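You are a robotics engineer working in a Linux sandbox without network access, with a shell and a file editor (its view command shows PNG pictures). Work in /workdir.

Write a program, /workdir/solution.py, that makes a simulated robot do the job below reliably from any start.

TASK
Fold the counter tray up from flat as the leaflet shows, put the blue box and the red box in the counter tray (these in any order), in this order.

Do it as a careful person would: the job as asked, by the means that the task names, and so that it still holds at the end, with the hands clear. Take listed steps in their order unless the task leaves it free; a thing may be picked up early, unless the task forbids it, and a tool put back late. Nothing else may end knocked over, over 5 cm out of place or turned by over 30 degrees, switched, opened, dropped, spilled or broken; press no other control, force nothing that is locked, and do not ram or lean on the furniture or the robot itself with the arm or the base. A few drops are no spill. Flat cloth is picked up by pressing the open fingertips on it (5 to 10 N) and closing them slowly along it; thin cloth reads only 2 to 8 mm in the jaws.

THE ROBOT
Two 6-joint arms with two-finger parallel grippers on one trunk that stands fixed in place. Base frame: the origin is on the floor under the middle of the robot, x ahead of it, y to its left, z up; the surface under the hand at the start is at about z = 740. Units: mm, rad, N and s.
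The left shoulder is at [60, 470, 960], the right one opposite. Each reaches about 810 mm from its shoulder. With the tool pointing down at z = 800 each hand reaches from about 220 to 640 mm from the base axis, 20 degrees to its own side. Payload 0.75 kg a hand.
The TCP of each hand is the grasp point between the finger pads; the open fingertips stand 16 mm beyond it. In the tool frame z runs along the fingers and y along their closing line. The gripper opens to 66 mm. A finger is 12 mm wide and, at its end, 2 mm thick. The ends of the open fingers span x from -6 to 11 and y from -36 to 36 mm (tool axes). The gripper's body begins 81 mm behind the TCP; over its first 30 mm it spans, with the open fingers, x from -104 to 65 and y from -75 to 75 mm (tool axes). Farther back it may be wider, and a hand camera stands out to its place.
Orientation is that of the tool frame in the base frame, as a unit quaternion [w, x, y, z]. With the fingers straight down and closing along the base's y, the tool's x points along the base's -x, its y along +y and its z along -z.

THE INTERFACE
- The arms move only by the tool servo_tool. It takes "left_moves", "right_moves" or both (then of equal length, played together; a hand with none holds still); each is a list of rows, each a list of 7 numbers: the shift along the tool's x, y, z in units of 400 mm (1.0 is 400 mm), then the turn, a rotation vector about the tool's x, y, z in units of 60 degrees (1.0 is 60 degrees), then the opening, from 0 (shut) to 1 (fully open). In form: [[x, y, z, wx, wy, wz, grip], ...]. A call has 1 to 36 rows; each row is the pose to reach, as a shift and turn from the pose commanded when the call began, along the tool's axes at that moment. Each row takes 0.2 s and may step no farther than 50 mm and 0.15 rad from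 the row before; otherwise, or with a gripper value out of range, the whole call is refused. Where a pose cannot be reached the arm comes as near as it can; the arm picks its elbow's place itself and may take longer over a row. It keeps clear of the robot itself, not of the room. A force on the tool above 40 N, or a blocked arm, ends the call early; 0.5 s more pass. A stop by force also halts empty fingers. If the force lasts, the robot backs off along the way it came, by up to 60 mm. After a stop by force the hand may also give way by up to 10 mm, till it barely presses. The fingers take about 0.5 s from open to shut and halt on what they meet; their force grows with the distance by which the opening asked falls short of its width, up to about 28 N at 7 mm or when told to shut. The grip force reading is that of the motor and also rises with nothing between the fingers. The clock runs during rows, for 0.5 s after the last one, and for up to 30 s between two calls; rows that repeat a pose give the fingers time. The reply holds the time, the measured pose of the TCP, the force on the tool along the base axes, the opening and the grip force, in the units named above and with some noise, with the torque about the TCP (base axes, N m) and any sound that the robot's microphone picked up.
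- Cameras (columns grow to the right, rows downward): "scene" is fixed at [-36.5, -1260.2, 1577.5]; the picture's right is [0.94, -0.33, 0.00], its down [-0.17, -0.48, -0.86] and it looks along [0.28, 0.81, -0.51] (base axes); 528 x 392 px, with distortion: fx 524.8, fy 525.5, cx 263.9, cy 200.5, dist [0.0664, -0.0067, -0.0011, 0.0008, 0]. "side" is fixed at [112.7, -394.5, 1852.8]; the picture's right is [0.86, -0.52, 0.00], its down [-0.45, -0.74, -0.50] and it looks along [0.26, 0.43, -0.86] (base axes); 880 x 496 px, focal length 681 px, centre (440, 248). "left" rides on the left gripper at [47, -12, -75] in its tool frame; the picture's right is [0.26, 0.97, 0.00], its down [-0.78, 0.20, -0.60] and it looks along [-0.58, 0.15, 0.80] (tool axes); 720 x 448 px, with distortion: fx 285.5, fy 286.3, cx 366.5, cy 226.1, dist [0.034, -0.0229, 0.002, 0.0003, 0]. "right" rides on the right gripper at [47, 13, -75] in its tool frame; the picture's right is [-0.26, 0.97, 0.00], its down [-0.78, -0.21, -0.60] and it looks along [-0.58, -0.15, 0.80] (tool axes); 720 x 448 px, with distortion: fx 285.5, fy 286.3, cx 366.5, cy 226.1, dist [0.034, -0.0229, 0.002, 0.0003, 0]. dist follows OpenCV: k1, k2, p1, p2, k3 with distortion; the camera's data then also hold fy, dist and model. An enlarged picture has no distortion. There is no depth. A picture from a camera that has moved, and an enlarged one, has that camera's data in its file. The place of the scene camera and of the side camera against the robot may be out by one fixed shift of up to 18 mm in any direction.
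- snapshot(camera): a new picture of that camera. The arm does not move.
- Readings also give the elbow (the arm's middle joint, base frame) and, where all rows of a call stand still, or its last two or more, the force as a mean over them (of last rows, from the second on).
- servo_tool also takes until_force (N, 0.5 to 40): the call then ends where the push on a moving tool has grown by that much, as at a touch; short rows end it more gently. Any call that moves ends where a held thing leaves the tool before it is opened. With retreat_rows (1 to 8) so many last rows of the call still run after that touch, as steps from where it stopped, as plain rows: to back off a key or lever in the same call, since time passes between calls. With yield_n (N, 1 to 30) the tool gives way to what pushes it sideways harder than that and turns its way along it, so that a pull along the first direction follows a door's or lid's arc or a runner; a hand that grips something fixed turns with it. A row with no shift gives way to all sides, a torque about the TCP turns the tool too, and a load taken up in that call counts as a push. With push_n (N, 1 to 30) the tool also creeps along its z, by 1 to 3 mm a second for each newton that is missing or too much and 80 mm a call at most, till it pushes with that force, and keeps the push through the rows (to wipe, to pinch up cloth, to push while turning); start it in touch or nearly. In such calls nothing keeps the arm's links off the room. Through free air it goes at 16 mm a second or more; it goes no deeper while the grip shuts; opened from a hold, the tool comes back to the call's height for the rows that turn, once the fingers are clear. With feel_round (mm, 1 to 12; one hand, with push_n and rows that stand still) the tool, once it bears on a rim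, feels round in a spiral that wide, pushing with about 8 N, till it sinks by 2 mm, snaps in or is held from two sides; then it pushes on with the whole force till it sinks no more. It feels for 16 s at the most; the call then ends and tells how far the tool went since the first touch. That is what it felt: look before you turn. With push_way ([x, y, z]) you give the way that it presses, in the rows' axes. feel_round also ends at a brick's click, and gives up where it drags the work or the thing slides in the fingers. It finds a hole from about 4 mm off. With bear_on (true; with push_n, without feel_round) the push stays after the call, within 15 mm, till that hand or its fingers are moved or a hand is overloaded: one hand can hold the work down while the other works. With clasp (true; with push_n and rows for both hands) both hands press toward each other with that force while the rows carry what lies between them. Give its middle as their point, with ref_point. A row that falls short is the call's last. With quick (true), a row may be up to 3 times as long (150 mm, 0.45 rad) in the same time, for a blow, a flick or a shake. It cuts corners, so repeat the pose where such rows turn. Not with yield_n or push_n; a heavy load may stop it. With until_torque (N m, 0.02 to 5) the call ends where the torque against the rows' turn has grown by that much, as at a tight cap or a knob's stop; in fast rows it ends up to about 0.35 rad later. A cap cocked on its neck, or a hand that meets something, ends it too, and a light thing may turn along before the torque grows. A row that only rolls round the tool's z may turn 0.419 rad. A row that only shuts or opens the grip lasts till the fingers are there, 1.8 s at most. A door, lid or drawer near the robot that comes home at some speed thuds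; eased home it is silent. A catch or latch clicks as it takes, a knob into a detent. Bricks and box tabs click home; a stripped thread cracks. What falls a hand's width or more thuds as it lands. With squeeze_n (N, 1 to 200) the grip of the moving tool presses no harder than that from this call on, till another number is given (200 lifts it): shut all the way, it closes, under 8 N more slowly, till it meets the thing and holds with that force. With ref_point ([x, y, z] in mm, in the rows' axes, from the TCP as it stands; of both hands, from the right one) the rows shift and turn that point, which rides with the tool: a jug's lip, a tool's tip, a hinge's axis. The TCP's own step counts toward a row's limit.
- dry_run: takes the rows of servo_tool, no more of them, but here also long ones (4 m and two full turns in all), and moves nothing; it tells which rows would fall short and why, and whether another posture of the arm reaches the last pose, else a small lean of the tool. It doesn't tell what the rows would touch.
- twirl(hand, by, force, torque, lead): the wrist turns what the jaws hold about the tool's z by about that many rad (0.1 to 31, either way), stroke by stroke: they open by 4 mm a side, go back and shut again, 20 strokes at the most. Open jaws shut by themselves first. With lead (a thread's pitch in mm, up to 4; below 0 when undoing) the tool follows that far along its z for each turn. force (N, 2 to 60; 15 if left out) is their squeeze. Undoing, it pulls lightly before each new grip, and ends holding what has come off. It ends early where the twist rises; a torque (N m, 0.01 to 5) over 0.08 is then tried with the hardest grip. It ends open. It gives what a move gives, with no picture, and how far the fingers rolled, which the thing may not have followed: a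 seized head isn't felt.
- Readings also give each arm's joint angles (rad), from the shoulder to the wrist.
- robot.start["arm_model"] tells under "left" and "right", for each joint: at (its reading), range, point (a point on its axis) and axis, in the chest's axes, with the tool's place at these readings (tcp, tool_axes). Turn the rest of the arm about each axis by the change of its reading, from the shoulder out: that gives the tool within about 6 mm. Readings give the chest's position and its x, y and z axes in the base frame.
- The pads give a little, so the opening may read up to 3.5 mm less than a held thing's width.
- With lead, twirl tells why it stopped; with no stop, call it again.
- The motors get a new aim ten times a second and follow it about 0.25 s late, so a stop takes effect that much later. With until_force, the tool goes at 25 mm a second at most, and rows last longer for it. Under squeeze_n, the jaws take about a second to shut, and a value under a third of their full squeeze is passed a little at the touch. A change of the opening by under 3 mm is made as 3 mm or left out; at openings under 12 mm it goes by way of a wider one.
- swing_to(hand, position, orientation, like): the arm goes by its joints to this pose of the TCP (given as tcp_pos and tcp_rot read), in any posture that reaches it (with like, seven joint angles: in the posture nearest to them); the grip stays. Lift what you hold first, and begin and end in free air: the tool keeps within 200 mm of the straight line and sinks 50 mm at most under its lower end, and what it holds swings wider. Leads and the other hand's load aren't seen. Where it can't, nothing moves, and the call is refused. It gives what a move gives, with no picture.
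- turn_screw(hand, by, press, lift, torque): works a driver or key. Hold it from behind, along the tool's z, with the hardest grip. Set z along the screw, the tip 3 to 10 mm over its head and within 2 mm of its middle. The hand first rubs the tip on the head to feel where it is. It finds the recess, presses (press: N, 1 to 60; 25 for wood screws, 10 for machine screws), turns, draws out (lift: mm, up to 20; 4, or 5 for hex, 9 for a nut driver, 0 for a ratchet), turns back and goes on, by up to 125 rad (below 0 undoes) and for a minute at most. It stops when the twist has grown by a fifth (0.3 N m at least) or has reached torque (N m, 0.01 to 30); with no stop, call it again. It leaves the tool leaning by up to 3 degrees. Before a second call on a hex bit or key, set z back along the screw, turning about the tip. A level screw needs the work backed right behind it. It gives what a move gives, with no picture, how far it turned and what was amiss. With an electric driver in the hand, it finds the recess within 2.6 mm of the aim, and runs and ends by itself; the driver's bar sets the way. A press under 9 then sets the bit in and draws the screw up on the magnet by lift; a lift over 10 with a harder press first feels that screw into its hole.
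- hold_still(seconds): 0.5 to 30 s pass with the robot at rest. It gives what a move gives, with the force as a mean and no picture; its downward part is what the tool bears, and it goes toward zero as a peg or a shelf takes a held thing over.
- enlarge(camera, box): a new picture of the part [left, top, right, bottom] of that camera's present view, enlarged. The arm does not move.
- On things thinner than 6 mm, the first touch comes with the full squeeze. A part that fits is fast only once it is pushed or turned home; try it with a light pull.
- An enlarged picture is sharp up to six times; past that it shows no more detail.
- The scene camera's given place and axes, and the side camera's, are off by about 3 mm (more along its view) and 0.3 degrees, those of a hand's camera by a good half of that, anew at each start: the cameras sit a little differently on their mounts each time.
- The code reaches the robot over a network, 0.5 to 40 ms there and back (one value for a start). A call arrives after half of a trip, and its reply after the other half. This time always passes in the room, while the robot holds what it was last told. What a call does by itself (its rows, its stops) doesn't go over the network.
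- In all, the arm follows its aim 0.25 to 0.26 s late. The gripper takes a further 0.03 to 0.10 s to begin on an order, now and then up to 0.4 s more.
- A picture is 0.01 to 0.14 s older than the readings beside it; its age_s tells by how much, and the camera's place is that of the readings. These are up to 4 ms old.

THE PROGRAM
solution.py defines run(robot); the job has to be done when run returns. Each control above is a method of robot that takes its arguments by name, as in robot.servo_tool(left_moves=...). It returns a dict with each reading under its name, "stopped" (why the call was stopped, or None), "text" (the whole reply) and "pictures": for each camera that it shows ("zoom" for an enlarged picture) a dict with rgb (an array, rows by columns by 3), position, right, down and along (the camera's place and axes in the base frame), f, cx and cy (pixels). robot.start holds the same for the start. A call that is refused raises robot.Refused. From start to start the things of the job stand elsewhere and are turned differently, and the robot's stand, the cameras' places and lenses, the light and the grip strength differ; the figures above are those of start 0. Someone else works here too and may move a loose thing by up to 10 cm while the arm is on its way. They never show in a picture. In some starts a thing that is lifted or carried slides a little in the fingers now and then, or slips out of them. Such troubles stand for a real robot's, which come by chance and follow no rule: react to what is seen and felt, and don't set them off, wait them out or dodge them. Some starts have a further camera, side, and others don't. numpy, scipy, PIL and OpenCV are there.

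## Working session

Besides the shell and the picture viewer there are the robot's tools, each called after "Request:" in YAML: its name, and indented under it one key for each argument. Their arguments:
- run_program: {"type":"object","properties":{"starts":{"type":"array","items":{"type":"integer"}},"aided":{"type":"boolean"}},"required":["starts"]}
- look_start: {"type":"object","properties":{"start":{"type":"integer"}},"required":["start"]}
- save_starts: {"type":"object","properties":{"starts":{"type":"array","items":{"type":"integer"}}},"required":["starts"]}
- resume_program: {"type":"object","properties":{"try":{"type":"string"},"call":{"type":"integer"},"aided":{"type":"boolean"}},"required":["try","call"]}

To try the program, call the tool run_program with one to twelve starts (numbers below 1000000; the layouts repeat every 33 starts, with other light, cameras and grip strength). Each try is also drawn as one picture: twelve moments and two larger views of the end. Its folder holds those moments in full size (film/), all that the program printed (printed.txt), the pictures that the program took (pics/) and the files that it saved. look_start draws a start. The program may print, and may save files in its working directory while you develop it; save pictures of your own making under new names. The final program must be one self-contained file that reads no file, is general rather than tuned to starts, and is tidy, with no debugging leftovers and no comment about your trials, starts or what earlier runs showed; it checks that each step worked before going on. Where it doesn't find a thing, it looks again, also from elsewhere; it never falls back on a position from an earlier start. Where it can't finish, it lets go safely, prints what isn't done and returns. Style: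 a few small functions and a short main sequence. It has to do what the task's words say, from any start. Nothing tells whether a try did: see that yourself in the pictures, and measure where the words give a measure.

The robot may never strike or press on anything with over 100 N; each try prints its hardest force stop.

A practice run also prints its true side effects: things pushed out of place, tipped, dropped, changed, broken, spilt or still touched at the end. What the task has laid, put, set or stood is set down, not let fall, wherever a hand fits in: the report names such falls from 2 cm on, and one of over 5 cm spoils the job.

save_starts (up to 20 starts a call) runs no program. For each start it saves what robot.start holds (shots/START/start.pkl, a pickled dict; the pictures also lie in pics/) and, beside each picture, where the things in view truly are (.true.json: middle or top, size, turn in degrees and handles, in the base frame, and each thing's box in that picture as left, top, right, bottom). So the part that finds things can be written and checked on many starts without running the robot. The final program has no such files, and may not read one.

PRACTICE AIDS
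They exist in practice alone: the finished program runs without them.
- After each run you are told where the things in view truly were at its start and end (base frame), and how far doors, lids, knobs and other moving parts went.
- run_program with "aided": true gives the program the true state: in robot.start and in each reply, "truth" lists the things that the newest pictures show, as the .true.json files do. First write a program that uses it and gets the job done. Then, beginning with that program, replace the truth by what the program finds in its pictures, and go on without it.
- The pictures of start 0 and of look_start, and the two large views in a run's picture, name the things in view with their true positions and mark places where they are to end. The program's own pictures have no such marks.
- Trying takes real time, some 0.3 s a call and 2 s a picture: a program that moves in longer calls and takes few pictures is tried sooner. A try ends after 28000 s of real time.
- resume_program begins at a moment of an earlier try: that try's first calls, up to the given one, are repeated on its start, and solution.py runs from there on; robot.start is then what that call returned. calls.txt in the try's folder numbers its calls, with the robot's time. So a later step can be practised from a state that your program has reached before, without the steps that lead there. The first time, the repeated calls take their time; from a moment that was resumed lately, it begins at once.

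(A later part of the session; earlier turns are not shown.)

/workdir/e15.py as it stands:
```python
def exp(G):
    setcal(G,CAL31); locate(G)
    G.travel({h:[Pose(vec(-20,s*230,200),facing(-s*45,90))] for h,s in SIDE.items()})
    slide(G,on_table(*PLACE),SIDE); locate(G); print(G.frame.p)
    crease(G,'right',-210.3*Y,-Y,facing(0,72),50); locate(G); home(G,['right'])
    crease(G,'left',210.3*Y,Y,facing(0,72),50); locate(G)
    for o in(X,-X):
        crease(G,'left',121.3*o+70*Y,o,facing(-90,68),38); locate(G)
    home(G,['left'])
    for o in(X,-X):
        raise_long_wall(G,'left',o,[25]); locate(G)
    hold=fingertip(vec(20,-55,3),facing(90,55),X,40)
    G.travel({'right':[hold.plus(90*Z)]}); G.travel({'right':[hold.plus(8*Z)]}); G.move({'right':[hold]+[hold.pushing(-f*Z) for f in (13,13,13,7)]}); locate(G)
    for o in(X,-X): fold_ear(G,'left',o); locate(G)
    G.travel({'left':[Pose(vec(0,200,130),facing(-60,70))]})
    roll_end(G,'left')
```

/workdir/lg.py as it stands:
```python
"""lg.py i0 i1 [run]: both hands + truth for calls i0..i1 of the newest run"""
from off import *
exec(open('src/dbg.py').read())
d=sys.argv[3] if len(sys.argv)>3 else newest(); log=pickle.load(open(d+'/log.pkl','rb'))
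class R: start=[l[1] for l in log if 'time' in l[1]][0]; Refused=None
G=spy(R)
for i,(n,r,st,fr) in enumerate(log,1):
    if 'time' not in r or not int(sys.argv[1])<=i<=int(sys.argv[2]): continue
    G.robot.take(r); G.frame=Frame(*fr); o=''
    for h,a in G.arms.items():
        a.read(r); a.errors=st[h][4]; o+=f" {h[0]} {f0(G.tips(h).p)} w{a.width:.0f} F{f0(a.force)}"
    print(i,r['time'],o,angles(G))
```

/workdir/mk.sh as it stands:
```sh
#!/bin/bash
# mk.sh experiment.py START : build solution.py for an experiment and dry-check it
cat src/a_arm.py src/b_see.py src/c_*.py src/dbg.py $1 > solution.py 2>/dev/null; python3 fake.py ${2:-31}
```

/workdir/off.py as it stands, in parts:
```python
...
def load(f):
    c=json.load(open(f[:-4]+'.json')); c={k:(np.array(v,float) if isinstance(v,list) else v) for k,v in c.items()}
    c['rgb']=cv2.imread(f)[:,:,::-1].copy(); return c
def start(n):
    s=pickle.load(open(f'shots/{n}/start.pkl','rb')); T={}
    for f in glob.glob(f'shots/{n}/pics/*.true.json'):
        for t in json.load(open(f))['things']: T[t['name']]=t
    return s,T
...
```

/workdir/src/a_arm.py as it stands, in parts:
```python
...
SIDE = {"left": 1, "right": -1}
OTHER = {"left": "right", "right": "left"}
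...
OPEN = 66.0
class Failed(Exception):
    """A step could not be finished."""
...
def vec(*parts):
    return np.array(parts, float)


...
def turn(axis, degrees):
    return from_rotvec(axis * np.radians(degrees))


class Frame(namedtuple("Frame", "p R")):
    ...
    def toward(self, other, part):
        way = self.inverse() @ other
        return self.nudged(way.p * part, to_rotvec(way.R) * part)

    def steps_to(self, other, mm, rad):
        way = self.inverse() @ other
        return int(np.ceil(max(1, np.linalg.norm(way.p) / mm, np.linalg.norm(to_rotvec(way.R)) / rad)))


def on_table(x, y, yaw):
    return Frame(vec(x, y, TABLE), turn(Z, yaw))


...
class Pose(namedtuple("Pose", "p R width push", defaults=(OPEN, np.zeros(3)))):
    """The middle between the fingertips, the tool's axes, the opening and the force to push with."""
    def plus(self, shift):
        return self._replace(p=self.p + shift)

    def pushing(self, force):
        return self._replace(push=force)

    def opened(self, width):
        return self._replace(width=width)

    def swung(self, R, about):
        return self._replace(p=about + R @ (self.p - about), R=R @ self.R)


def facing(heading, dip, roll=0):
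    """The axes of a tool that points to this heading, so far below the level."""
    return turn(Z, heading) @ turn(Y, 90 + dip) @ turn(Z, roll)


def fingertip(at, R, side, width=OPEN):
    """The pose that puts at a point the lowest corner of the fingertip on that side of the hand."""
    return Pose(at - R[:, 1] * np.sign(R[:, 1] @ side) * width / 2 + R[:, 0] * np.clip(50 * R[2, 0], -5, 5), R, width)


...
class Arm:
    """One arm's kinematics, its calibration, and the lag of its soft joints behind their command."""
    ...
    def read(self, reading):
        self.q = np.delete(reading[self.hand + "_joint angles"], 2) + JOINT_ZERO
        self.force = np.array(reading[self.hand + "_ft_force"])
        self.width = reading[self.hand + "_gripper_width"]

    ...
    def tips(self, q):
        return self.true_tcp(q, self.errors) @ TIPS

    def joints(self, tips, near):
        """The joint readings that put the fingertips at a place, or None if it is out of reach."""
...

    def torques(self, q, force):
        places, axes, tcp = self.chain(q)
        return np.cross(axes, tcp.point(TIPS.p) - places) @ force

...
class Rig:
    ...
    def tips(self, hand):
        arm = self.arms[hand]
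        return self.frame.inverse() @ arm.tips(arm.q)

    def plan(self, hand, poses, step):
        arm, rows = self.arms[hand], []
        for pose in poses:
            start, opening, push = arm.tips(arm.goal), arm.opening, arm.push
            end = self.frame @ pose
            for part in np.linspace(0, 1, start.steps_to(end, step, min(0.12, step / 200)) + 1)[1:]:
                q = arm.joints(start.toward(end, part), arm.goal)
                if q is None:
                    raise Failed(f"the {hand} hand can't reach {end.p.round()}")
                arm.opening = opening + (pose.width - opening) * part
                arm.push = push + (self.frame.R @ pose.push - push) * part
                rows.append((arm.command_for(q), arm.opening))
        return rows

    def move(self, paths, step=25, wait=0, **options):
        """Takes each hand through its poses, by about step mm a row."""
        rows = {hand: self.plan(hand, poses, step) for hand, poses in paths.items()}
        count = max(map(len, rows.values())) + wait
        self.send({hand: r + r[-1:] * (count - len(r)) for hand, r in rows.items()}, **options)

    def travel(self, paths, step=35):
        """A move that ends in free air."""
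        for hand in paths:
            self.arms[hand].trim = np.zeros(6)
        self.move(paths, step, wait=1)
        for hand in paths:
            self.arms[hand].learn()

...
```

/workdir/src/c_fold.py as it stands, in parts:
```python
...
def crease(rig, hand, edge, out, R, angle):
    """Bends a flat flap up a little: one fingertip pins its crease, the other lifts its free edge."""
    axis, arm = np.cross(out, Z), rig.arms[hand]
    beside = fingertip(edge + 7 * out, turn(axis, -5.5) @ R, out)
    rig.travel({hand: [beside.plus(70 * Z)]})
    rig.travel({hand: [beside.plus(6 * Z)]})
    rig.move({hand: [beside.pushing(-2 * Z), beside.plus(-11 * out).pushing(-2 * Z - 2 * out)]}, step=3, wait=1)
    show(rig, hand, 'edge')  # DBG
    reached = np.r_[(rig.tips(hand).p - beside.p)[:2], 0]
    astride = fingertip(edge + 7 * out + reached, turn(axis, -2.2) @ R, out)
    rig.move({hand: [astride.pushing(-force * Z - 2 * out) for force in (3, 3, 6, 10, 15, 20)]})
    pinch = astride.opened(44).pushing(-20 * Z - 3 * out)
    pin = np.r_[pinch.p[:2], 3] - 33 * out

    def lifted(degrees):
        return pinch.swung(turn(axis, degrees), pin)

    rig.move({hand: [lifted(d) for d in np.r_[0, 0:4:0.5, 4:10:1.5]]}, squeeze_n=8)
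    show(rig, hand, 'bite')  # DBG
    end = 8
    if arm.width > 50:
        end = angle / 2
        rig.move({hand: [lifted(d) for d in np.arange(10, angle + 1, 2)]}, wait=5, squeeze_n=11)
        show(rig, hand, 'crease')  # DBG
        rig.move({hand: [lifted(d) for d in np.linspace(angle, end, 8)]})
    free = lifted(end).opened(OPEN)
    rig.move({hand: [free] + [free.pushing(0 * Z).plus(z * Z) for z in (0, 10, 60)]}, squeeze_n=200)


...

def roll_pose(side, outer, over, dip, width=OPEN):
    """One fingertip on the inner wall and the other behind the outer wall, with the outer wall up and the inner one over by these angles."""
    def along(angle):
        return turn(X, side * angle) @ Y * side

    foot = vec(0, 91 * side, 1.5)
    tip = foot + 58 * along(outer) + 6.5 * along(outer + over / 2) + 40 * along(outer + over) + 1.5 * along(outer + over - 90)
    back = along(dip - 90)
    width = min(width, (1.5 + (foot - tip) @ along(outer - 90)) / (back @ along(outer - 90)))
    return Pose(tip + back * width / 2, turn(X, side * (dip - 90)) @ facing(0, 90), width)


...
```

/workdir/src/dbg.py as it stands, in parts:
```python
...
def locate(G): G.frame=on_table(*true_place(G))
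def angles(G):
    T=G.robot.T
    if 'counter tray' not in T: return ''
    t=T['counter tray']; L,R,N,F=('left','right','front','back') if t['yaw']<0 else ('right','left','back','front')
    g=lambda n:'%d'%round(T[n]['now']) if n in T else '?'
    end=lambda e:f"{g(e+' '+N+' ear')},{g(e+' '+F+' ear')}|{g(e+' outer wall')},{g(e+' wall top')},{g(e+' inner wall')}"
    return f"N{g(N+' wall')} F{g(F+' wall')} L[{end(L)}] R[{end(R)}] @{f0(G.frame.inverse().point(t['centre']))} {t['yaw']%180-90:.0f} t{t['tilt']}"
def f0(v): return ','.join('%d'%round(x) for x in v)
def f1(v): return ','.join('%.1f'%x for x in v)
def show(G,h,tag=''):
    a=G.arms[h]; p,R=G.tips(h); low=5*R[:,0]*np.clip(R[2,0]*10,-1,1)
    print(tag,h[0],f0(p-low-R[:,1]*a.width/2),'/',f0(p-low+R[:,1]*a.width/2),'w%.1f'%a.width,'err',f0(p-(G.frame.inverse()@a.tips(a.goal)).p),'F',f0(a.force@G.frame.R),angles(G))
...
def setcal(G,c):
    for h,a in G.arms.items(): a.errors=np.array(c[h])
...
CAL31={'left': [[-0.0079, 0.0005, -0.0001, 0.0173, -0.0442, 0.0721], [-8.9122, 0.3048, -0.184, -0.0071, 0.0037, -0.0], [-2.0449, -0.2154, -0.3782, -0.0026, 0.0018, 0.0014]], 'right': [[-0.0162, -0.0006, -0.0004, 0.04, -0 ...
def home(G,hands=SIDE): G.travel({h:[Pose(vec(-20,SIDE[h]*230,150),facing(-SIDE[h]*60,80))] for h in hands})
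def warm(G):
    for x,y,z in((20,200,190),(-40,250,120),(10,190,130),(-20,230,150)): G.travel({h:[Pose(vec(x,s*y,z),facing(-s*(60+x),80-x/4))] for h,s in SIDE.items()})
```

Request:
run_program:
  starts: [31]
  aided: true

```text
start 31: the program ran to its end; ended at 241 s after 85 calls; force stops 0; side effects: tray is still touched; tray right side is still touched; tray right inner is still touched; picture: runs/028_start31/film.png
truly, at the start (base frame, mm): counter tray middle [393.0, 17.0, 741.0], turned 85.0 degrees; blue box middle [496.0, 421.0, 761.0], turned 148.0 degrees; counter tray inside top [389.0, 17.0, 743.0], turned 85.0 degrees; red box middle [563.0, -255.0, 761.0], turned -28.0 degrees; long anchor bolt middle [357.0, -570.0, 798.0], turned -90.0 degrees; long anchor bolt middle [301.0, -570.0, 798.0], turned -90.0 degrees; long anchor bolt middle [413.0, -570.0, 798.0], turned -90.0 degrees; long anchor bolt middle [469.0, -570.0, 798.0], turned -90.0 degrees; long slit sleeve middle [357.0, -510.0, 786.0], turned -115.0 degrees; long slit sleeve middle [301.0, -510.0, 786.0], turned -80.0 degrees; drilled bolt holder middle [385.0, -540.0, 757.0], turned -90.0 degrees; long slit sleeve middle [413.0, -510.0, 786.0], turned -55.0 degrees; long slit sleeve middle [469.0, -510.0, 786.0], turned -90.0 degrees; counter tray right inner wall middle [409.0, 200.0, 741.0], turned to 0.0 degrees (shut 90.0, open 0.0); counter tray right wall top middle [407.0, 169.0, 741.0], turned to 0.0 degrees (shut 90.0, open 0.0); counter tray right back ear middle [312.0, 140.0, 741.0], turned to 0.0 degrees (shut 90.0, open 0.0)
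truly, at the end (base frame, mm): counter tray middle [388.0, 14.0, 741.0], turned 86.0 degrees; blue box middle [496.0, 421.0, 761.0], turned 148.0 degrees; counter tray inside top [384.0, 15.0, 743.0], turned 86.0 degrees; red box middle [563.0, -255.0, 761.0], turned -28.0 degrees; counter tray right inner wall middle [395.0, 98.0, 775.0], turned to 123.9 degrees (shut 90.0, open 0.0); counter tray right outer wall middle [395.0, 105.0, 771.0], turned to 90.5 degrees (shut 90.0, open 0.0); counter tray right wall top middle [395.0, 101.0, 802.0], turned to 54.8 degrees (shut 90.0, open 0.0); counter tray right back ear middle [355.0, 104.0, 773.0], turned to 90.0 degrees (shut 90.0, open 0.0); counter tray left outer wall middle [379.0, -105.0, 742.0], turned to 0.0 degrees (shut 90.0, open 0.0); counter tray left back ear middle [312.0, -96.0, 769.0], turned to 0.0 degrees (shut 90.0, open 0.0); counter tray back wall middle [320.0, 19.0, 770.0], turned to 81.6 degrees (shut 90.0, open 0.0); counter tray left wall top middle [377.0, -138.0, 742.0], turned to 0.2 degrees (shut 90.0, open 0.0); counter tray right front ear middle [488.0, 123.0, 744.0], turned to 0.0 degrees (shut 90.0, open 0.0); counter tray left front ear middle [471.0, -108.0, 744.0], turned to -0.0 degrees (shut 90.0, open 0.0); counter tray front wall middle [481.0, 7.0, 744.0], turned to 4.7 degrees (shut 90.0, open 0.0); counter tray left inner wall middle [374.0, -167.0, 753.0], turned to 23.1 degrees (shut 90.0, open 0.0)
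truly, parts that move: counter tray right inner wall turns from 90 (shut) to 0 (open) degrees: 0 at the start, -0.2 to 123.9 on the way, 123.9 at the end; counter tray right wall top turns from 90 (shut) to 0 (open) degrees: 0 at the start, -0.2 to 54.8 on the way, 54.8 at the end; counter tray right back ear turns from 90 (shut) to 0 (open) degrees: 0 at the start, 0 to 172 on the way, 90 at the end; counter tray left inner wall turns from 90 (shut) to 0 (open) degrees: 0 at the start, -0.2 to 50.1 on the way, 23.1 at the end; counter tray left wall top turns from 90 (shut) to 0 (open) degrees: 0 at the start, 0 to 4.6 on the way, 0.2 at the end; counter tray left outer wall turns from 90 (shut) to 0 (open) degrees: 0 at the start, -0.1 to 0.1 on the way, 0 at the end; counter tray right outer wall turns from 90 (shut) to 0 (open) degrees: 0 at the start, -0.1 to 92.4 on the way, 90.5 at the end; counter tray left back ear turns from 90 (shut) to 0 (open) degrees: 0 at the start, 0 to 0 on the way, 0 at the end
 N0 F0 L[0,0|0,0,0] R[0,0|0,0,0] @-15,-5,1 -2 t0
slid r -13,-109,4 / -13,-109,4 w0.0 err 5,0,1 F 8,8,5 N0 F0 L[0,0|0,0,0] R[0,0|0,0,0] @-15,-5,1 -2 t0
[377.  13. 740.]
edge r 0,-209,1 / 1,-144,6 w66.0 err 1,-3,0 F -6,-11,9 N0 F0 L[0,0|0,0,0] R[0,0|0,0,0] @1,2,2 -2 t0
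bite r 1,-206,11 / 1,-142,4 w64.8 err 1,2,1 F -4,-11,22 N0 F0 L[0,0|0,0,0] R[0,0|0,5,5] @1,3,2 -2 t0
crease r 2,-184,46 / 2,-146,5 w56.4 err 1,1,-1 F -3,-15,24 N0 F0 L[0,0|0,0,0] R[0,0|0,3,50] @1,4,2 -2 t0
edge l 1,143,7 / 0,208,1 w66.0 err 1,2,1 F -5,8,8 N0 F0 L[0,0|0,0,0] R[0,0|0,0,24] @-1,-1,2 -2 t0
bite l 0,141,3 / 0,206,10 w65.2 err 0,-2,1 F -5,11,23 N0 F0 L[0,0|0,5,5] R[0,0|0,0,24] @-1,-3,2 -2 t0
crease l 1,145,5 / 1,184,46 w56.4 err 0,0,-2 F -5,12,23 N0 F0 L[0,0|0,3,50] R[0,0|0,0,24] @-1,-4,2 -2 t0
edge l 50,68,7 / 116,68,1 w66.0 err -2,-2,1 F 13,-7,-2 N0 F0 L[0,0|0,0,23] R[0,0|0,0,24] @-5,-1,2 -1 t0
bite l 48,68,4 / 113,68,11 w64.8 err -2,0,1 F 13,-8,12 N0 F9 L[0,0|0,0,23] R[0,0|0,0,23] @-8,-1,1 -1 t0
crease l 50,67,4 / 86,66,30 w44.0 err -9,-2,-5 F 2,-1,9 N0 F3 L[0,0|0,0,23] R[0,0|0,0,23] @-5,-1,2 -1 t0
edge l -120,70,1 / -54,69,7 w66.0 err -2,0,1 F -6,4,10 N0 F3 L[0,0|0,0,23] R[0,0|0,0,23] @1,-1,2 -1 t0
bite l -117,70,10 / -53,69,4 w64.8 err 2,0,1 F -11,9,25 N9 F3 L[0,0|0,0,23] R[0,0|0,0,23] @2,-1,1 -1 t0
crease l -105,70,38 / -59,69,5 w56.8 err -1,0,0 F -12,6,24 N39 F3 L[0,0|0,0,23] R[0,0|0,0,23] @2,-1,2 -1 t0
134 l -38,55,45 / 25,54,27 w66.0 err -8,-1,-6 F 11,-7,-5 N14 F5 L[0,0|0,0,23] R[0,0|0,0,23] @-4,3,1 0 t0
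N14 F5 L[0,0|0,0,23] R[0,0|0,0,23] @-3,2,1 0 t0
134 l -31,54,35 / 32,54,53 w66.0 err 1,-1,2 F -8,7,6 N125 F5 L[0,0|0,0,23] R[0,0|0,0,23] @6,3,1 -4 t0
N77 F5 L[0,0|0,0,23] R[0,0|0,0,23] @6,3,1 -4 t0
ear l 59,53,10 / 67,53,10 w8.0 err -2,-3,1 F -9,7,2 N77 F5 L[0,0|0,0,23] R[0,0|0,0,23] @0,1,1 -4 t0
N77 F5 L[0,0|0,0,23] R[0,0|0,0,23] @0,1,1 -4 t0
ear l -64,56,11 / -56,56,11 w7.6 err 5,0,2 F 6,0,6 N89 F5 L[172,0|0,0,23] R[0,0|0,0,23] @1,1,1 -4 t0
N76 F5 L[93,0|0,0,23] R[0,0|0,0,23] @1,1,1 -4 t0
L[93,0|0,0,23]L[93,0|0,4,36]L[93,0|3,12,52]L[93,0|21,13,55]L[93,0|40,10,46]L[93,0|66,9,44]L[93,0|78,12,62]L[93,0|88,12,78]L[100,0|92,12,94]L[91,0|91,12,118]L[90,0|90,25,117]L[90,0|90,33,117] l 2,71,31 / 2,91,30 w20.4 err 3,-7,11 F -8,5,11 N80 F5 L[90,0|90,39,118] R[0,0|0,0,23] @1,0,1 -4 t0
 l 2,73,31 / 2,90,31 w17.2 err 2,-6,11 F -7,6,11 N80 F5 L[90,0|90,45,117] R[0,0|0,0,23] @1,0,1 -4 t0
 l 3,82,29 / 3,90,29 w8.0 err 3,-2,9 F -6,8,11 N82 F5 L[90,0|90,55,124] R[0,0|0,0,23] @1,-1,1 -4 t0
```

```bash
cd /workdir && cat > an13.py <<'EOF'
from off import *
exec(open('src/dbg.py').read())
s,T=start(31); a=Arm('left',s); a.errors=np.array(CAL31['left']); F=on_table(377,13,-2)
for out in(X,-X):
    axis=np.cross(out,Z); R=facing(-90,68); P=fingertip(121.3*out+70*Y,turn(axis,-2.2)@R,out); pin=np.r_[P.p[:2],3]-33*out
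    for d in(0,5,10,15,20,25,30,38):
        q=a.joints(F@P.swung(turn(axis,d),pin),a.q); print(d,f0(q*1000),'tau',f1(a.torques(q,-20*Z-3*out)/1000))
EOF
python3 an13.py; python3 lg.py 28 33
```

```text
0 644,1106,1004,411,930,-1284 tau 1.2,11.7,6.6,-1.0,0.8,0.0
5 663,1055,1099,386,807,-1295 tau 1.2,11.7,6.8,-0.8,1.2,0.0
10 684,1010,1187,356,685,-1296 tau 1.2,11.7,6.9,-0.6,1.5,0.0
15 706,971,1268,315,563,-1283 tau 1.2,11.7,7.1,-0.4,1.9,0.0
20 729,939,1343,254,441,-1245 tau 1.2,11.7,7.2,-0.2,2.2,0.0
25 753,914,1412,141,321,-1154 tau 1.2,11.7,7.3,-0.0,2.5,0.0
30 778,895,1475,-129,209,-902 tau 1.2,11.7,7.3,0.2,2.6,0.0
38 819,880,1564,-1691,163,635 tau 1.2,11.8,7.5,0.5,-1.3,0.0
0 928,753,1750,569,419,-1287 tau -1.2,8.5,3.9,-0.7,-0.0,-0.0
5 894,768,1701,603,535,-1309 tau -1.2,8.5,3.8,-0.9,-0.4,-0.0
10 861,790,1648,626,649,-1316 tau -1.2,8.4,3.6,-1.1,-0.8,-0.0
15 831,817,1592,643,761,-1314 tau -1.2,8.4,3.5,-1.3,-1.1,-0.0
20 802,850,1532,658,871,-1306 tau -1.2,8.3,3.3,-1.5,-1.5,-0.0
25 775,887,1469,673,979,-1294 tau -1.2,8.3,3.1,-1.7,-1.8,-0.0
30 750,928,1403,688,1085,-1278 tau -1.1,8.2,2.9,-1.9,-2.1,-0.0
38 714,1003,1293,716,1249,-1244 tau -1.1,8.2,2.6,-2.1,-2.5,-0.0
28 73.4  l 74,63,13 w45 F-10,10,26 r -22,-223,153 w66 F2,2,-1 N0 F3 L[0,0|0,0,23] R[0,0|0,0,23] @-5,-1,2 -1 t0
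29 75.3  l 82,64,76 w66 F-1,1,-6 r -22,-223,154 w66 F1,1,-1 N0 F3 L[0,0|0,0,23] R[0,0|0,0,23] @-6,-1,1 -1 t0
30 77.2  l -95,66,76 w66 F5,-7,-3 r -20,-221,154 w66 F1,1,-1 N0 F3 L[0,0|0,0,23] R[0,0|0,0,23] @0,0,1 -1 t0
31 78.5  l -97,66,10 w66 F1,0,3 r -20,-221,154 w66 F1,1,-1 N0 F3 L[0,0|0,0,23] R[0,0|0,0,23] @0,0,1 -1 t0
32 80.7  l -87,65,6 w66 F-6,4,10 r -20,-221,154 w66 F1,2,-2 N0 F3 L[0,0|0,0,23] R[0,0|0,0,23] @1,-1,2 -1 t0
33 82.4  l -85,65,5 w66 F-4,6,27 r -20,-221,154 w66 F1,0,0 N0 F3 L[0,0|0,0,23] R[0,0|0,0,23] @2,-1,2 -1 t0
```

```bash
cd /workdir
python3 - <<'EOF'
s=open('src/c_fold.py').read()
i=s.index("    beside = fingertip(edge + 7"); j=s.index("    def lifted(")
s=s[:i]+'''    astride = fingertip(edge + 4 * out, turn(axis, -2) @ R, out)
    rig.travel({hand: [astride.plus(70 * Z)]})
    rig.travel({hand: [astride.plus(8 * Z)]})
    rig.move({hand: [astride, astride.pushing(-13 * Z - 3 * out)]}, wait=2)
    pinch = Pose(np.r_[rig.tips(hand).p[:2], astride.p[2]], astride.R, 44, -20 * Z - 3 * out)
    pin = np.r_[pinch.p[:2], 3] - 31 * out

'''+s[j:]
i=s.index('def roll_pose(')
s=s[:i]+'''def roll_pose(side, outer, top, inner, reach, dip, width=OPEN):
    """With an end's three creases at these angles, one fingertip is so far along the inner wall, the other behind the outer."""
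    def along(angle):
        return turn(X, side * angle) @ Y * side

    foot, last = vec(0, 91 * side, 1.5), outer + top + inner
    tip = foot + 58 * along(outer) + 6.5 * along(outer + top) + reach * along(last) + 1.5 * along(last - 90)
    back = along(dip - 90)
    width = min(width, (1.5 + (foot - tip) @ along(outer - 90)) / (back @ along(outer - 90)))
    push = 2 * along(last + 90) if width == 0 else -4 * Z - side * Y
    return Pose(tip + back * width / 2, turn(X, side * (dip - 90)) @ facing(0, 90), width, push)


def roll_end(rig, hand):
    side = SIDE[hand]
    R = turn(X, -40 * side) @ facing(0, 90)
    beside = Pose(vec(0, 220 * side, 8), R, 0)
    rig.travel({hand: [beside.plus(80 * Z)]})
    rig.travel({hand: [beside]})
    path = [Pose(vec(0, y * side, z), R, 0) for y, z in ((203, 9), (190, 22), (172, 38))]
    path += [roll_pose(side, *a) for a in ((30, 8, 45, 32, 50, 0), (55, 6, 40, 24, 50, 0), (80, 8, 42, 22, 50, 0), (88, 20, 50, 22, 50), (90, 45, 50, 23, 54), (90, 70, 52, 25, 62), (90, 90, 58, 28, 76), (90, 92, 75, 34, 86))]
    for p in path:
        rig.move({hand: [p]}, step=6); print(angles(rig).split()[2 if side > 0 else 3], end='')  # DBG
    for w in (10, 6, 0):
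        rig.move({hand: [roll_pose(side, 90, 90, 90, 40, 90).opened(w)]}, wait=2); show(rig, hand)  # DBG


'''
open('src/c_fold.py','w').write(s)
EOF
sed -i 's/facing(-90,68),38/facing(-90,80+7*o[0]),34/' e15.py; ./mk.sh e15.py
```

```text
calls 70
left [ 0.3  0.2  0.4 -0.6  0.4 -2.2] [1.1 1.4 1.9 1.2 1.5 1.1]
right [-0.6  0.   1.4 -0.6  0.4 -1.7] [0.9 1.  1.9 1.  1.3 1.4]!! joint jump 27 left [ 0.6  1.1  0.8  0.5  1.4 -1.2] [ 0.6  1.3  0.4  0.5  1.5 -1.1]
```

Request:
run_program:
  starts: [31]
  aided: true

```text
start 31: the program ran to its end; ended at 81 s after 32 calls; force stops 1, the hardest at 40 N; side effects: tray is still touched; tray back is still touched; picture: runs/029_start31/film.png
truly, at the start (base frame, mm): counter tray middle [393.0, 17.0, 741.0], turned 85.0 degrees; blue box middle [496.0, 421.0, 761.0], turned 148.0 degrees; counter tray inside top [389.0, 17.0, 743.0], turned 85.0 degrees; red box middle [563.0, -255.0, 761.0], turned -28.0 degrees; long anchor bolt middle [357.0, -570.0, 798.0], turned -90.0 degrees; long anchor bolt middle [301.0, -570.0, 798.0], turned -90.0 degrees; long anchor bolt middle [413.0, -570.0, 798.0], turned -90.0 degrees; long anchor bolt middle [469.0, -570.0, 798.0], turned -90.0 degrees; long slit sleeve middle [357.0, -510.0, 786.0], turned -115.0 degrees; long slit sleeve middle [301.0, -510.0, 786.0], turned -80.0 degrees; drilled bolt holder middle [385.0, -540.0, 757.0], turned -90.0 degrees; long slit sleeve middle [413.0, -510.0, 786.0], turned -55.0 degrees; long slit sleeve middle [469.0, -510.0, 786.0], turned -90.0 degrees; counter tray right inner wall middle [409.0, 200.0, 741.0], turned to 0.0 degrees (shut 90.0, open 0.0); counter tray right wall top middle [407.0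, 169.0, 741.0], turned to 0.0 degrees (shut 90.0, open 0.0); counter tray right back ear middle [312.0, 140.0, 741.0], turned to 0.0 degrees (shut 90.0, open 0.0)
truly, at the end (base frame, mm): counter tray middle [373.0, 14.0, 742.0], turned 86.0 degrees; blue box middle [496.0, 421.0, 761.0], turned 148.0 degrees; counter tray inside top [369.0, 15.0, 744.0], turned 86.0 degrees; red box middle [563.0, -255.0, 761.0], turned -28.0 degrees; counter tray right back ear middle [293.0, 137.0, 756.0], turned to 0.4 degrees (shut 90.0, open 0.0); counter tray back wall middle [283.0, 21.0, 757.0], turned to 26.8 degrees (shut 90.0, open 0.0); counter tray right outer wall middle [382.0, 134.0, 743.0], turned to 0.4 degrees (shut 90.0, open 0.0); counter tray right wall top middle [384.0, 166.0, 743.0], turned to 0.3 degrees (shut 90.0, open 0.0); counter tray right inner wall middle [387.0, 196.0, 755.0], turned to 23.5 degrees (shut 90.0, open 0.0); counter tray left inner wall middle [360.0, -167.0, 754.0], turned to 23.2 degrees (shut 90.0, open 0.0); counter tray right front ear middle [473.0, 123.0, 745.0], turned to 0.1 degrees (shut 90.0, open 0.0); counter tray left wall top middle [362.0, -138.0, 742.0], turned to 0.1 degrees (shut 90.0, open 0.0); counter tray left back ear middle [276.0, -95.0, 756.0], turned to -0.0 degrees (shut 90.0, open 0.0); counter tray front wall middle [466.0, 7.0, 745.0], turned to 8.2 degrees (shut 90.0, open 0.0); counter tray left outer wall middle [364.0, -105.0, 742.0], turned to 0.0 degrees (shut 90.0, open 0.0); counter tray left front ear middle [456.0, -108.0, 745.0], turned to -0.1 degrees (shut 90.0, open 0.0)
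truly, parts that move: counter tray right inner wall turns from 90 (shut) to 0 (open) degrees: 0 at the start, 0 to 50.4 on the way, 23.5 at the end; counter tray right wall top turns from 90 (shut) to 0 (open) degrees: 0 at the start, 0 to 4.3 on the way, 0.3 at the end; counter tray right back ear turns from 90 (shut) to 0 (open) degrees: 0 at the start, 0 to 0.4 on the way, 0.4 at the end; counter tray left inner wall turns from 90 (shut) to 0 (open) degrees: 0 at the start, 0 to 50.3 on the way, 23.2 at the end; counter tray left wall top turns from 90 (shut) to 0 (open) degrees: 0 at the start, 0 to 4.6 on the way, 0.1 at the end; counter tray left outer wall turns from 90 (shut) to 0 (open) degrees: 0 at the start, -0.1 to 0 on the way, 0 at the end; counter tray right outer wall turns from 90 (shut) to 0 (open) degrees: 0 at the start, -0.2 to 1.7 on the way, 0.4 at the end; counter tray left back ear turns from 90 (shut) to 0 (open) degrees: 0 at the start, 0 to 0 on the way, -0 at the end
slid l -22,95,4 / -22,95,4 w0.0 err 5,4,1 F 10,-4,3 N0 F0 L[0,0|0,0,0] R[0,0|0,0,0] @-15,-6,1 -2 t0
slid r -13,-108,5 / -13,-108,5 w0.0 err 5,1,2 F 7,8,4 N0 F0 L[0,0|0,0,0] R[0,0|0,0,0] @-15,-6,1 -2 t0
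[377.  12. 740.]
bite r 0,-210,10 / 0,-148,4 w62.4 err 0,1,1 F -7,-13,24 N0 F0 L[0,0|0,0,0] R[0,0|0,5,5] @1,0,1 -2 t0
crease r 1,-188,46 / 2,-150,4 w56.4 err 1,1,0 F -5,-15,26 N0 F0 L[0,0|0,0,0] R[0,0|0,2,50] @1,1,2 -2 t0
bite l -1,148,4 / -1,209,10 w61.2 err 0,-2,1 F -5,8,23 N0 F0 L[0,0|0,4,5] R[0,0|0,0,24] @0,-1,2 -2 t0
crease l 0,148,4 / -1,187,46 w57.6 err 0,-3,-1 F -1,4,24 N0 F0 L[0,0|0,4,50] R[0,0|0,0,24] @0,-1,2 -2 t0
bite l 60,71,3 / 121,72,10 w62.0 err -1,0,0 F 15,-9,12 N0 F9 L[0,0|0,0,24] R[0,0|0,0,24] @0,0,1 -2 t0
crease l 63,72,4 / 101,72,26 w44.0 err -6,1,-4 F 5,-5,10 N0 F10 L[0,0|0,0,24] R[0,0|0,0,24] @-2,0,2 -1 t0
bite l -120,72,10 / -59,71,4 w60.8 err 1,0,2 F -10,6,24 N9 F8 L[0,0|0,0,24] R[0,0|0,0,23] @0,-1,2 -4 t0
crease l -110,72,33 / -62,71,4 w56.0 err 0,0,0 F -5,2,28 N34 F8 L[0,0|0,0,24] R[0,0|0,0,23] @0,-1,2 -5 t0
   >> stops so far: 1, the hardest at 40 N
   >> stopped in row 5 (left hand): the force on the tool passed its limit at 40 N (the readings are from after the stop); the commanded pose is now the measured one
FAILED stopped: stopped in row 5 (left hand): the force on the tool passed its limit at 40 N (the readings
```

```bash
cd /workdir && python3 lg.py 19 32 | cut -c1-50,75-200; sed -i 's/R=facing(-90,68)/R=facing(-90,80+7*out[0])/' an13.py; python3 an13.py; python3 - <<'EOF'
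import pickle,numpy as np
L=pickle.load(open('/workdir/runs/029_start31/log.pkl','rb'))
for i in (20,21,22,23,27,28,29,30,31): r=L[i][1]; print(i+1,r['time'],np.round(r['left_joint angles'],3),r['left_grip_force'],r['left_torque'])
EOF
```

```text
19 50.2  l 4,180,72 w66 F-1,1,-5 r -21,-232,151 w60,24] R[0,0|0,0,24] @1,-4,2 -2 t0
20 53.7  l 93,67,72 w66 F-14,14,0 r -23,-229,150 w,0,24] R[0,0|0,0,24] @0,0,2 -2 t0
21 54.8  l 94,67,10 w66 F3,-2,3 r -23,-229,151 w66,24] R[0,0|0,0,24] @0,0,2 -2 t0
22 56.1  l 92,69,2 w66 F4,2,22 r -23,-229,151 w66 24] R[0,0|0,0,24] @0,0,2 -2 t0
23 59.8  l 91,69,6 w62 F15,-10,12 r -23,-229,151 w,0,24] R[0,0|0,0,24] @0,0,1 -2 t0
24 63.9  l 82,70,15 w44 F5,-5,10 r -22,-228,151 w6,0,24] R[0,0|0,0,24] @-2,0,2 -1 t0
25 66.0  l 86,70,8 w45 F-9,10,25 r -22,-228,151 w60,24] R[0,0|0,0,24] @-1,0,11 -1 t8
26 68.0  l 92,70,71 w66 F-1,2,-4 r -22,-228,152 w60,24] R[0,0|0,0,23] @-8,4,1 -4 t0
27 69.9  l -90,66,73 w66 F6,-8,-4 r -6,-232,152 w60,24] R[0,0|0,0,23] @0,0,1 -4 t0
28 71.0  l -92,66,8 w66 F2,-2,2 r -6,-232,152 w66 24] R[0,0|0,0,23] @0,0,1 -4 t0
29 72.3  l -91,66,4 w65 F-5,7,24 r -6,-232,152 w66,24] R[0,0|0,0,23] @0,-1,2 -4 t0
30 75.5  l -89,67,9 w61 F-9,6,24 r -6,-232,153 w66,24] R[0,0|0,0,23] @0,-1,2 -4 t0
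31 79.6  l -85,66,20 w56 F-5,2,28 r -6,-232,153 w6,0,24] R[0,0|0,0,23] @0,-1,2 -5 t0
32 81.1  l -86,68,18 w57 F-4,4,1 r -6,-232,153 w66,24] R[0,0|0,0,23] @2,0,2 -4 t1
0 741,1247,669,43,1268,-964 tau 1.2,11.7,6.2,0.3,0.3,0.0
5 763,1177,800,-18,1139,-924 tau 1.2,11.7,6.3,0.5,0.6,0.0
10 786,1120,912,-91,1021,-867 tau 1.2,11.7,6.5,0.7,0.8,0.0
15 810,1072,1011,-180,913,-789 tau 1.2,11.7,6.6,0.9,1.0,0.0
20 835,1033,1099,-290,816,-686 tau 1.2,11.6,6.7,1.2,1.0,0.0
25 862,1002,1178,-428,732,-553 tau 1.2,11.6,6.8,1.4,1.0,0.0
30 889,979,1248,-598,667,-384 tau 1.2,11.5,6.8,1.5,0.7,0.0
38 933,958,1345,-930,614,-51 tau 1.2,11.4,6.7,1.8,-0.2,0.0
0 957,766,1690,316,495,-1019 tau -1.1,8.5,3.9,-0.6,0.2,-0.0
5 922,783,1640,401,604,-1095 tau -1.1,8.5,3.8,-0.8,-0.2,-0.0
10 889,806,1586,458,714,-1140 tau -1.1,8.5,3.6,-1.1,-0.6,-0.0
15 858,835,1528,500,824,-1167 tau -1.1,8.4,3.5,-1.3,-1.0,-0.0
20 828,869,1466,534,933,-1181 tau -1.1,8.4,3.3,-1.5,-1.4,-0.0
25 801,908,1401,563,1040,-1186 tau -1.1,8.3,3.1,-1.7,-1.7,-0.0
30 775,951,1332,590,1147,-1184 tau -1.1,8.3,2.9,-1.8,-2.0,-0.0
38 738,1030,1216,631,1313,-1168 tau -1.1,8.2,2.6,-2.1,-2.4,-0.0
21 54.8 [ 0.737  1.07   0.     0.794  0.04   1.314 -0.965] 0.0 [0.24, 0.1, 0.0]
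22 56.1 [ 0.737  1.082  0.     0.801  0.042  1.304 -0.967] 0.0 [0.27, 0.64, -0.04]
23 59.8 [ 0.775  0.96   0.     1.035 -0.066  1.082 -0.888] 9.4 [0.17, 0.68, -0.08]
24 63.9 [ 0.909  0.785  0.     1.48  -0.74   0.637 -0.232] 0.1 [0.22, 0.03, 0.1]
28 71.0 [ 0.96   0.541  0.     1.918  0.33   0.499 -1.063] 0.1 [0.19, 0.18, -0.06]
29 72.3 [ 0.958  0.552  0.     1.918  0.335  0.487 -1.072] 0.1 [0.16, 0.08, -0.09]
30 75.5 [ 0.899  0.586  0.     1.826  0.447  0.677 -1.178] 8.1 [-0.05, -0.99, 0.29]
31 79.6 [ 0.763  0.787  0.     1.487  0.592  1.237 -1.21 ] 8.5 [0.2, -0.51, -0.06]
32 81.1 [ 0.787  0.73   0.     1.571  0.56   1.115 -1.213] 11.1 [-0.09, -0.25, 0.13]
```

```bash
cd /workdir && python3 - <<'EOF'
s=open('src/a_arm.py').read()
i=s.index("            start, opening, push = arm.tips"); j=s.index("                arm.opening = opening +")
s=s[:i]+'''            start, opening, push = arm.tips(arm.goal), arm.opening, arm.push
            end = self.frame @ pose
            count = max(start.steps_to(end, step, min(0.12, step / 200)),
                        int(np.abs(arm.reach(end) - arm.goal).max() * 200 / step))
            for part in np.linspace(0, 1, count + 1)[1:]:
                q = arm.reach(start.toward(end, part))
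'''+s[j:]
s=s.replace('''    def torques(self''','''    def reach(self, tips):
        q = self.joints(tips, self.goal)
        if q is None:
            raise Failed(f"the {self.hand} hand can't reach {tips.p.round()}")
        return q

    def torques(self''')
open('src/a_arm.py','w').write(s)
s=open('src/c_fold.py').read()
s=s.replace("44, -20 * Z - 3 * out)","44, -17 * Z - 3 * out)").replace("wait=5, squeeze_n=11)","step=4, wait=15, squeeze_n=11)")
s=s.replace("[lifted(d) for d in np.linspace(angle, end, 8)]})","[lifted(d).pushing(-13 * Z) for d in np.linspace(angle, end, 4)]}, step=5)")
open('src/c_fold.py','w').write(s)
EOF
sed -i 's/facing(-90,80+7\*o\[0\]),34/facing(-90,82+5*o[0]),33-3*o[0]/' e15.py; ./mk.sh e15.py
```

```text
calls 70
left [ 0.3  0.2  0.4 -0.6  0.4 -2.2] [1.1 1.4 1.9 1.2 1.5 1.1]
right [-0.6  0.   1.4 -0.6  0.4 -1.7] [0.9 1.  1.9 1.  1.3 1.4]!! joint jump 27 left [ 0.6  1.1  0.8  0.5  1.4 -1.2] [ 0.6  1.3  0.4  0.5  1.5 -1.1]
```

Request:
run_program:
  starts: [31]
  aided: true

```text
start 31: the program ran to its end; ended at 268 s after 84 calls; force stops 0; side effects: tray is still touched; tray right side is still touched; tray right inner is still touched; picture: runs/030_start31/film.png
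truly, at the start (base frame, mm): counter tray middle [393.0, 17.0, 741.0], turned 85.0 degrees; blue box middle [496.0, 421.0, 761.0], turned 148.0 degrees; counter tray inside top [389.0, 17.0, 743.0], turned 85.0 degrees; red box middle [563.0, -255.0, 761.0], turned -28.0 degrees; long anchor bolt middle [357.0, -570.0, 798.0], turned -90.0 degrees; long anchor bolt middle [301.0, -570.0, 798.0], turned -90.0 degrees; long anchor bolt middle [413.0, -570.0, 798.0], turned -90.0 degrees; long anchor bolt middle [469.0, -570.0, 798.0], turned -90.0 degrees; long slit sleeve middle [357.0, -510.0, 786.0], turned -115.0 degrees; long slit sleeve middle [301.0, -510.0, 786.0], turned -80.0 degrees; drilled bolt holder middle [385.0, -540.0, 757.0], turned -90.0 degrees; long slit sleeve middle [413.0, -510.0, 786.0], turned -55.0 degrees; long slit sleeve middle [469.0, -510.0, 786.0], turned -90.0 degrees; counter tray right inner wall middle [409.0, 200.0, 741.0], turned to 0.0 degrees (shut 90.0, open 0.0); counter tray right wall top middle [407.0, 169.0, 741.0], turned to 0.0 degrees (shut 90.0, open 0.0); counter tray right back ear middle [312.0, 140.0, 741.0], turned to 0.0 degrees (shut 90.0, open 0.0)
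truly, at the end (base frame, mm): counter tray middle [382.0, 16.0, 741.0], turned 88.0 degrees; blue box middle [496.0, 421.0, 761.0], turned 148.0 degrees; counter tray inside top [378.0, 16.0, 743.0], turned 88.0 degrees; red box middle [563.0, -255.0, 761.0], turned -28.0 degrees; counter tray right wall top middle [385.0, 104.0, 802.0], turned to 42.4 degrees (shut 90.0, open 0.0); counter tray right inner wall middle [385.0, 92.0, 778.0], turned to 117.6 degrees (shut 90.0, open 0.0); counter tray right outer wall middle [385.0, 106.0, 771.0], turned to 89.7 degrees (shut 90.0, open 0.0); counter tray right front ear middle [425.0, 102.0, 773.0], turned to 89.6 degrees (shut 90.0, open 0.0); counter tray right back ear middle [345.0, 105.0, 773.0], turned to 89.5 degrees (shut 90.0, open 0.0); counter tray left outer wall middle [378.0, -104.0, 742.0], turned to 0.0 degrees (shut 90.0, open 0.0); counter tray front wall middle [451.0, 13.0, 770.0], turned to 80.9 degrees (shut 90.0, open 0.0); counter tray left front ear middle [446.0, -103.0, 769.0], turned to -0.0 degrees (shut 90.0, open 0.0); counter tray back wall middle [314.0, 18.0, 770.0], turned to 81.0 degrees (shut 90.0, open 0.0); counter tray left back ear middle [310.0, -98.0, 769.0], turned to 0.0 degrees (shut 90.0, open 0.0); counter tray left wall top middle [377.0, -137.0, 742.0], turned to -0.1 degrees (shut 90.0, open 0.0); counter tray left inner wall middle [376.0, -166.0, 753.0], turned to 23.8 degrees (shut 90.0, open 0.0)
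truly, parts that move: counter tray right inner wall turns from 90 (shut) to 0 (open) degrees: 0 at the start, 0 to 118.9 on the way, 117.6 at the end; counter tray right wall top turns from 90 (shut) to 0 (open) degrees: 0 at the start, -0.5 to 42.4 on the way, 42.4 at the end; counter tray right back ear turns from 90 (shut) to 0 (open) degrees: 0 at the start, 0 to 172 on the way, 89.5 at the end; counter tray left inner wall turns from 90 (shut) to 0 (open) degrees: 0 at the start, 0 to 51.7 on the way, 23.8 at the end; counter tray left wall top turns from 90 (shut) to 0 (open) degrees: 0 at the start, -0.5 to 5.7 on the way, -0.1 at the end; counter tray left outer wall turns from 90 (shut) to 0 (open) degrees: 0 at the start, -0.1 to 0 on the way, 0 at the end; counter tray right outer wall turns from 90 (shut) to 0 (open) degrees: 0 at the start, -0.1 to 92.6 on the way, 89.7 at the end; counter tray left back ear turns from 90 (shut) to 0 (open) degrees: 0 at the start, 0 to 0 on the way, 0 at the end
slid l -23,95,4 / -23,95,4 w0.0 err 4,4,1 F 10,-5,2 N0 F0 L[0,0|0,0,0] R[0,0|0,0,0] @-16,-6,1 -2 t0
slid r -14,-109,4 / -14,-109,4 w0.0 err 4,0,1 F 7,9,4 N0 F0 L[0,0|0,0,0] R[0,0|0,0,0] @-16,-6,1 -2 t0
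[377.  12. 740.]
bite r 0,-210,10 / 0,-149,3 w61.6 err -1,1,1 F -7,-12,21 N0 F0 L[0,0|0,0,0] R[0,0|0,5,5] @0,0,2 -2 t0
crease r 1,-189,46 / 2,-150,4 w56.8 err 1,2,-1 F -1,-9,22 N0 F0 L[0,0|0,0,0] R[0,0|0,2,52] @0,0,2 -2 t0
bite l 0,148,4 / -1,209,10 w61.2 err 0,-2,1 F -3,9,20 N0 F0 L[0,0|0,4,5] R[0,0|0,0,24] @0,0,2 -1 t0
crease l 0,149,3 / -1,188,45 w56.8 err 1,-3,-1 F -2,6,20 N0 F0 L[0,0|0,2,52] R[0,0|0,0,24] @0,-1,2 -1 t0
bite l 59,71,3 / 123,71,10 w64.0 err -1,0,1 F 12,-9,12 N0 F10 L[0,0|0,0,24] R[0,0|0,0,24] @1,0,1 -1 t0
crease l 63,70,4 / 101,70,24 w42.8 err -6,0,-3 F 4,-5,11 N0 F7 L[0,0|0,0,24] R[0,0|0,0,24] @0,0,2 -1 t0
bite l -120,71,9 / -61,71,3 w59.6 err 2,1,1 F -8,5,18 N9 F7 L[0,0|0,0,24] R[0,0|0,0,24] @0,0,2 0 t0
crease l -109,71,34 / -62,70,4 w55.2 err 2,0,-1 F -11,5,20 N35 F7 L[0,0|0,0,24] R[0,0|0,0,24] @0,0,2 0 t0
134 l -32,54,54 / 32,53,37 w65.6 err -1,-1,3 F 10,-6,0 N16 F129 L[0,0|0,0,24] R[0,0|0,0,24] @-4,3,1 2 t0
N16 F77 L[0,0|0,0,24] R[0,0|0,0,24] @-4,3,1 3 t0
134 l -30,55,36 / 33,56,53 w65.6 err 2,0,2 F -7,7,6 N128 F77 L[0,0|0,0,24] R[0,0|0,0,24] @5,3,1 0 t0
N79 F76 L[0,0|0,0,24] R[0,0|0,0,24] @5,3,1 0 t0
ear l 66,60,11 / 73,60,11 w7.2 err 5,5,2 F -8,10,4 N79 F89 L[0,172|0,0,24] R[0,0|0,0,24] @3,-4,1 -3 t0
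N79 F77 L[0,92|0,0,24] R[0,0|0,0,24] @1,-3,1 -2 t0
ear l -67,56,10 / -58,56,10 w8.4 err 2,0,0 F 2,1,6 N84 F77 L[172,92|0,0,24] R[0,0|0,0,24] @0,1,1 -2 t0
N78 F77 L[94,92|0,0,24] R[0,0|0,0,24] @1,1,1 -2 t0
L[94,92|0,0,24]L[94,92|0,4,38]L[94,92|1,11,54]L[94,92|27,10,49]L[94,92|50,9,46]L[94,92|81,7,40]L[94,92|90,11,52]L[100,99|92,14,82]L[101,100|93,14,99]L[91,91|91,15,119]L[90,90|90,28,117] l 2,70,39 / 1,91,38 w21.2 err 3,-7,19 F -12,13,22 N80 F79 L[90,90|90,33,116] R[0,0|0,0,24] @0,0,1 -2 t0
 l 2,72,38 / 2,91,37 w18.4 err 3,-6,18 F -12,13,23 N80 F80 L[90,90|90,38,117] R[0,0|0,0,24] @0,0,1 -2 t0
 l 2,74,36 / 2,91,35 w16.8 err 3,-5,16 F -13,14,22 N81 F81 L[90,90|90,42,118] R[0,0|0,0,24] @0,0,1 -2 t0
```

```bash
cd /workdir
cat > e16.py <<'EOF'
def law(rig,hand,edge,out,R,sq,tilt):
    axis,arm=np.cross(out,Z),rig.arms[hand]
    astride = fingertip(edge + 3 * out, turn(axis, tilt) @ R, out)
    rig.travel({hand: [astride.plus(70 * Z)]})
    rig.travel({hand: [astride.plus(8 * Z)]})
    rig.move({hand: [astride, astride.pushing(-10 * Z)]}, wait=2)
    pinch = Pose(np.r_[rig.tips(hand).p[:2], astride.p[2]], astride.R, 44, -10 * Z)
    pin = np.r_[pinch.p[:2], 3] - 31 * out
    L=lambda d:pinch.swung(turn(axis,d),pin).pushing(turn(axis,d)@pinch.push)
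    rig.move({hand: [L(d) for d in np.r_[0, 0:4:0.25]]}, squeeze_n=6)
    for d in range(6,50,3):
        rig.move({hand:[L(d)]},step=4,squeeze_n=sq); T=rig.robot.T; e=OTHER[hand]
        print('%d:%.1f,%.1f,w%.0f'%(d,T[e+' wall top']['now'],T[e+' inner wall']['now'],arm.width),end=' ')
    free=L(25).opened(OPEN)
    rig.move({hand:[L(25),free,free.pushing(0*Z).plus(60*Z)]},step=8,squeeze_n=200); print(angles(rig))
def exp(G):
    setcal(G,CAL31); locate(G)
    G.travel({h:[Pose(vec(-20,s*230,200),facing(-s*45,90))] for h,s in SIDE.items()}); warm(G)
    law(G,'right',-210.3*Y,-Y,facing(0,68),2,-2.5); locate(G); home(G,['right'])
    law(G,'left',210.3*Y,Y,facing(0,68),4,-2.5); locate(G)
EOF
./mk.sh e16.py
```

```text
Traceback (most recent call last):
  File "/workdir/fake.py", line 29, in <module>
    with contextlib.redirect_stdout(io.StringIO()): runpy.run_path('solution.py')['run'](F)
                                                    ~~~~~~~~~~~~~~~~~~~~~~~~~~~~~~~~~~~~^^^
  File "solution.py", line 587, in run
    try: exp(G)
         ~~~^^^
  File "solution.py", line 612, in exp
    law(G,'right',-210.3*Y,-Y,facing(0,68),2,-2.5); locate(G); home(G,['right'])
    ~~~^^^^^^^^^^^^^^^^^^^^^^^^^^^^^^^^^^^^^^^^^^^
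  File "solution.py", line 606, in law
    print('%d:%.1f,%.1f,w%.0f'%(d,T[e+' wall top']['now'],T[e+' inner wall']['now'],arm.width),end=' ')
                                  ~^^^^^^^^^^^^^^^
KeyError: 'left wall top'
```

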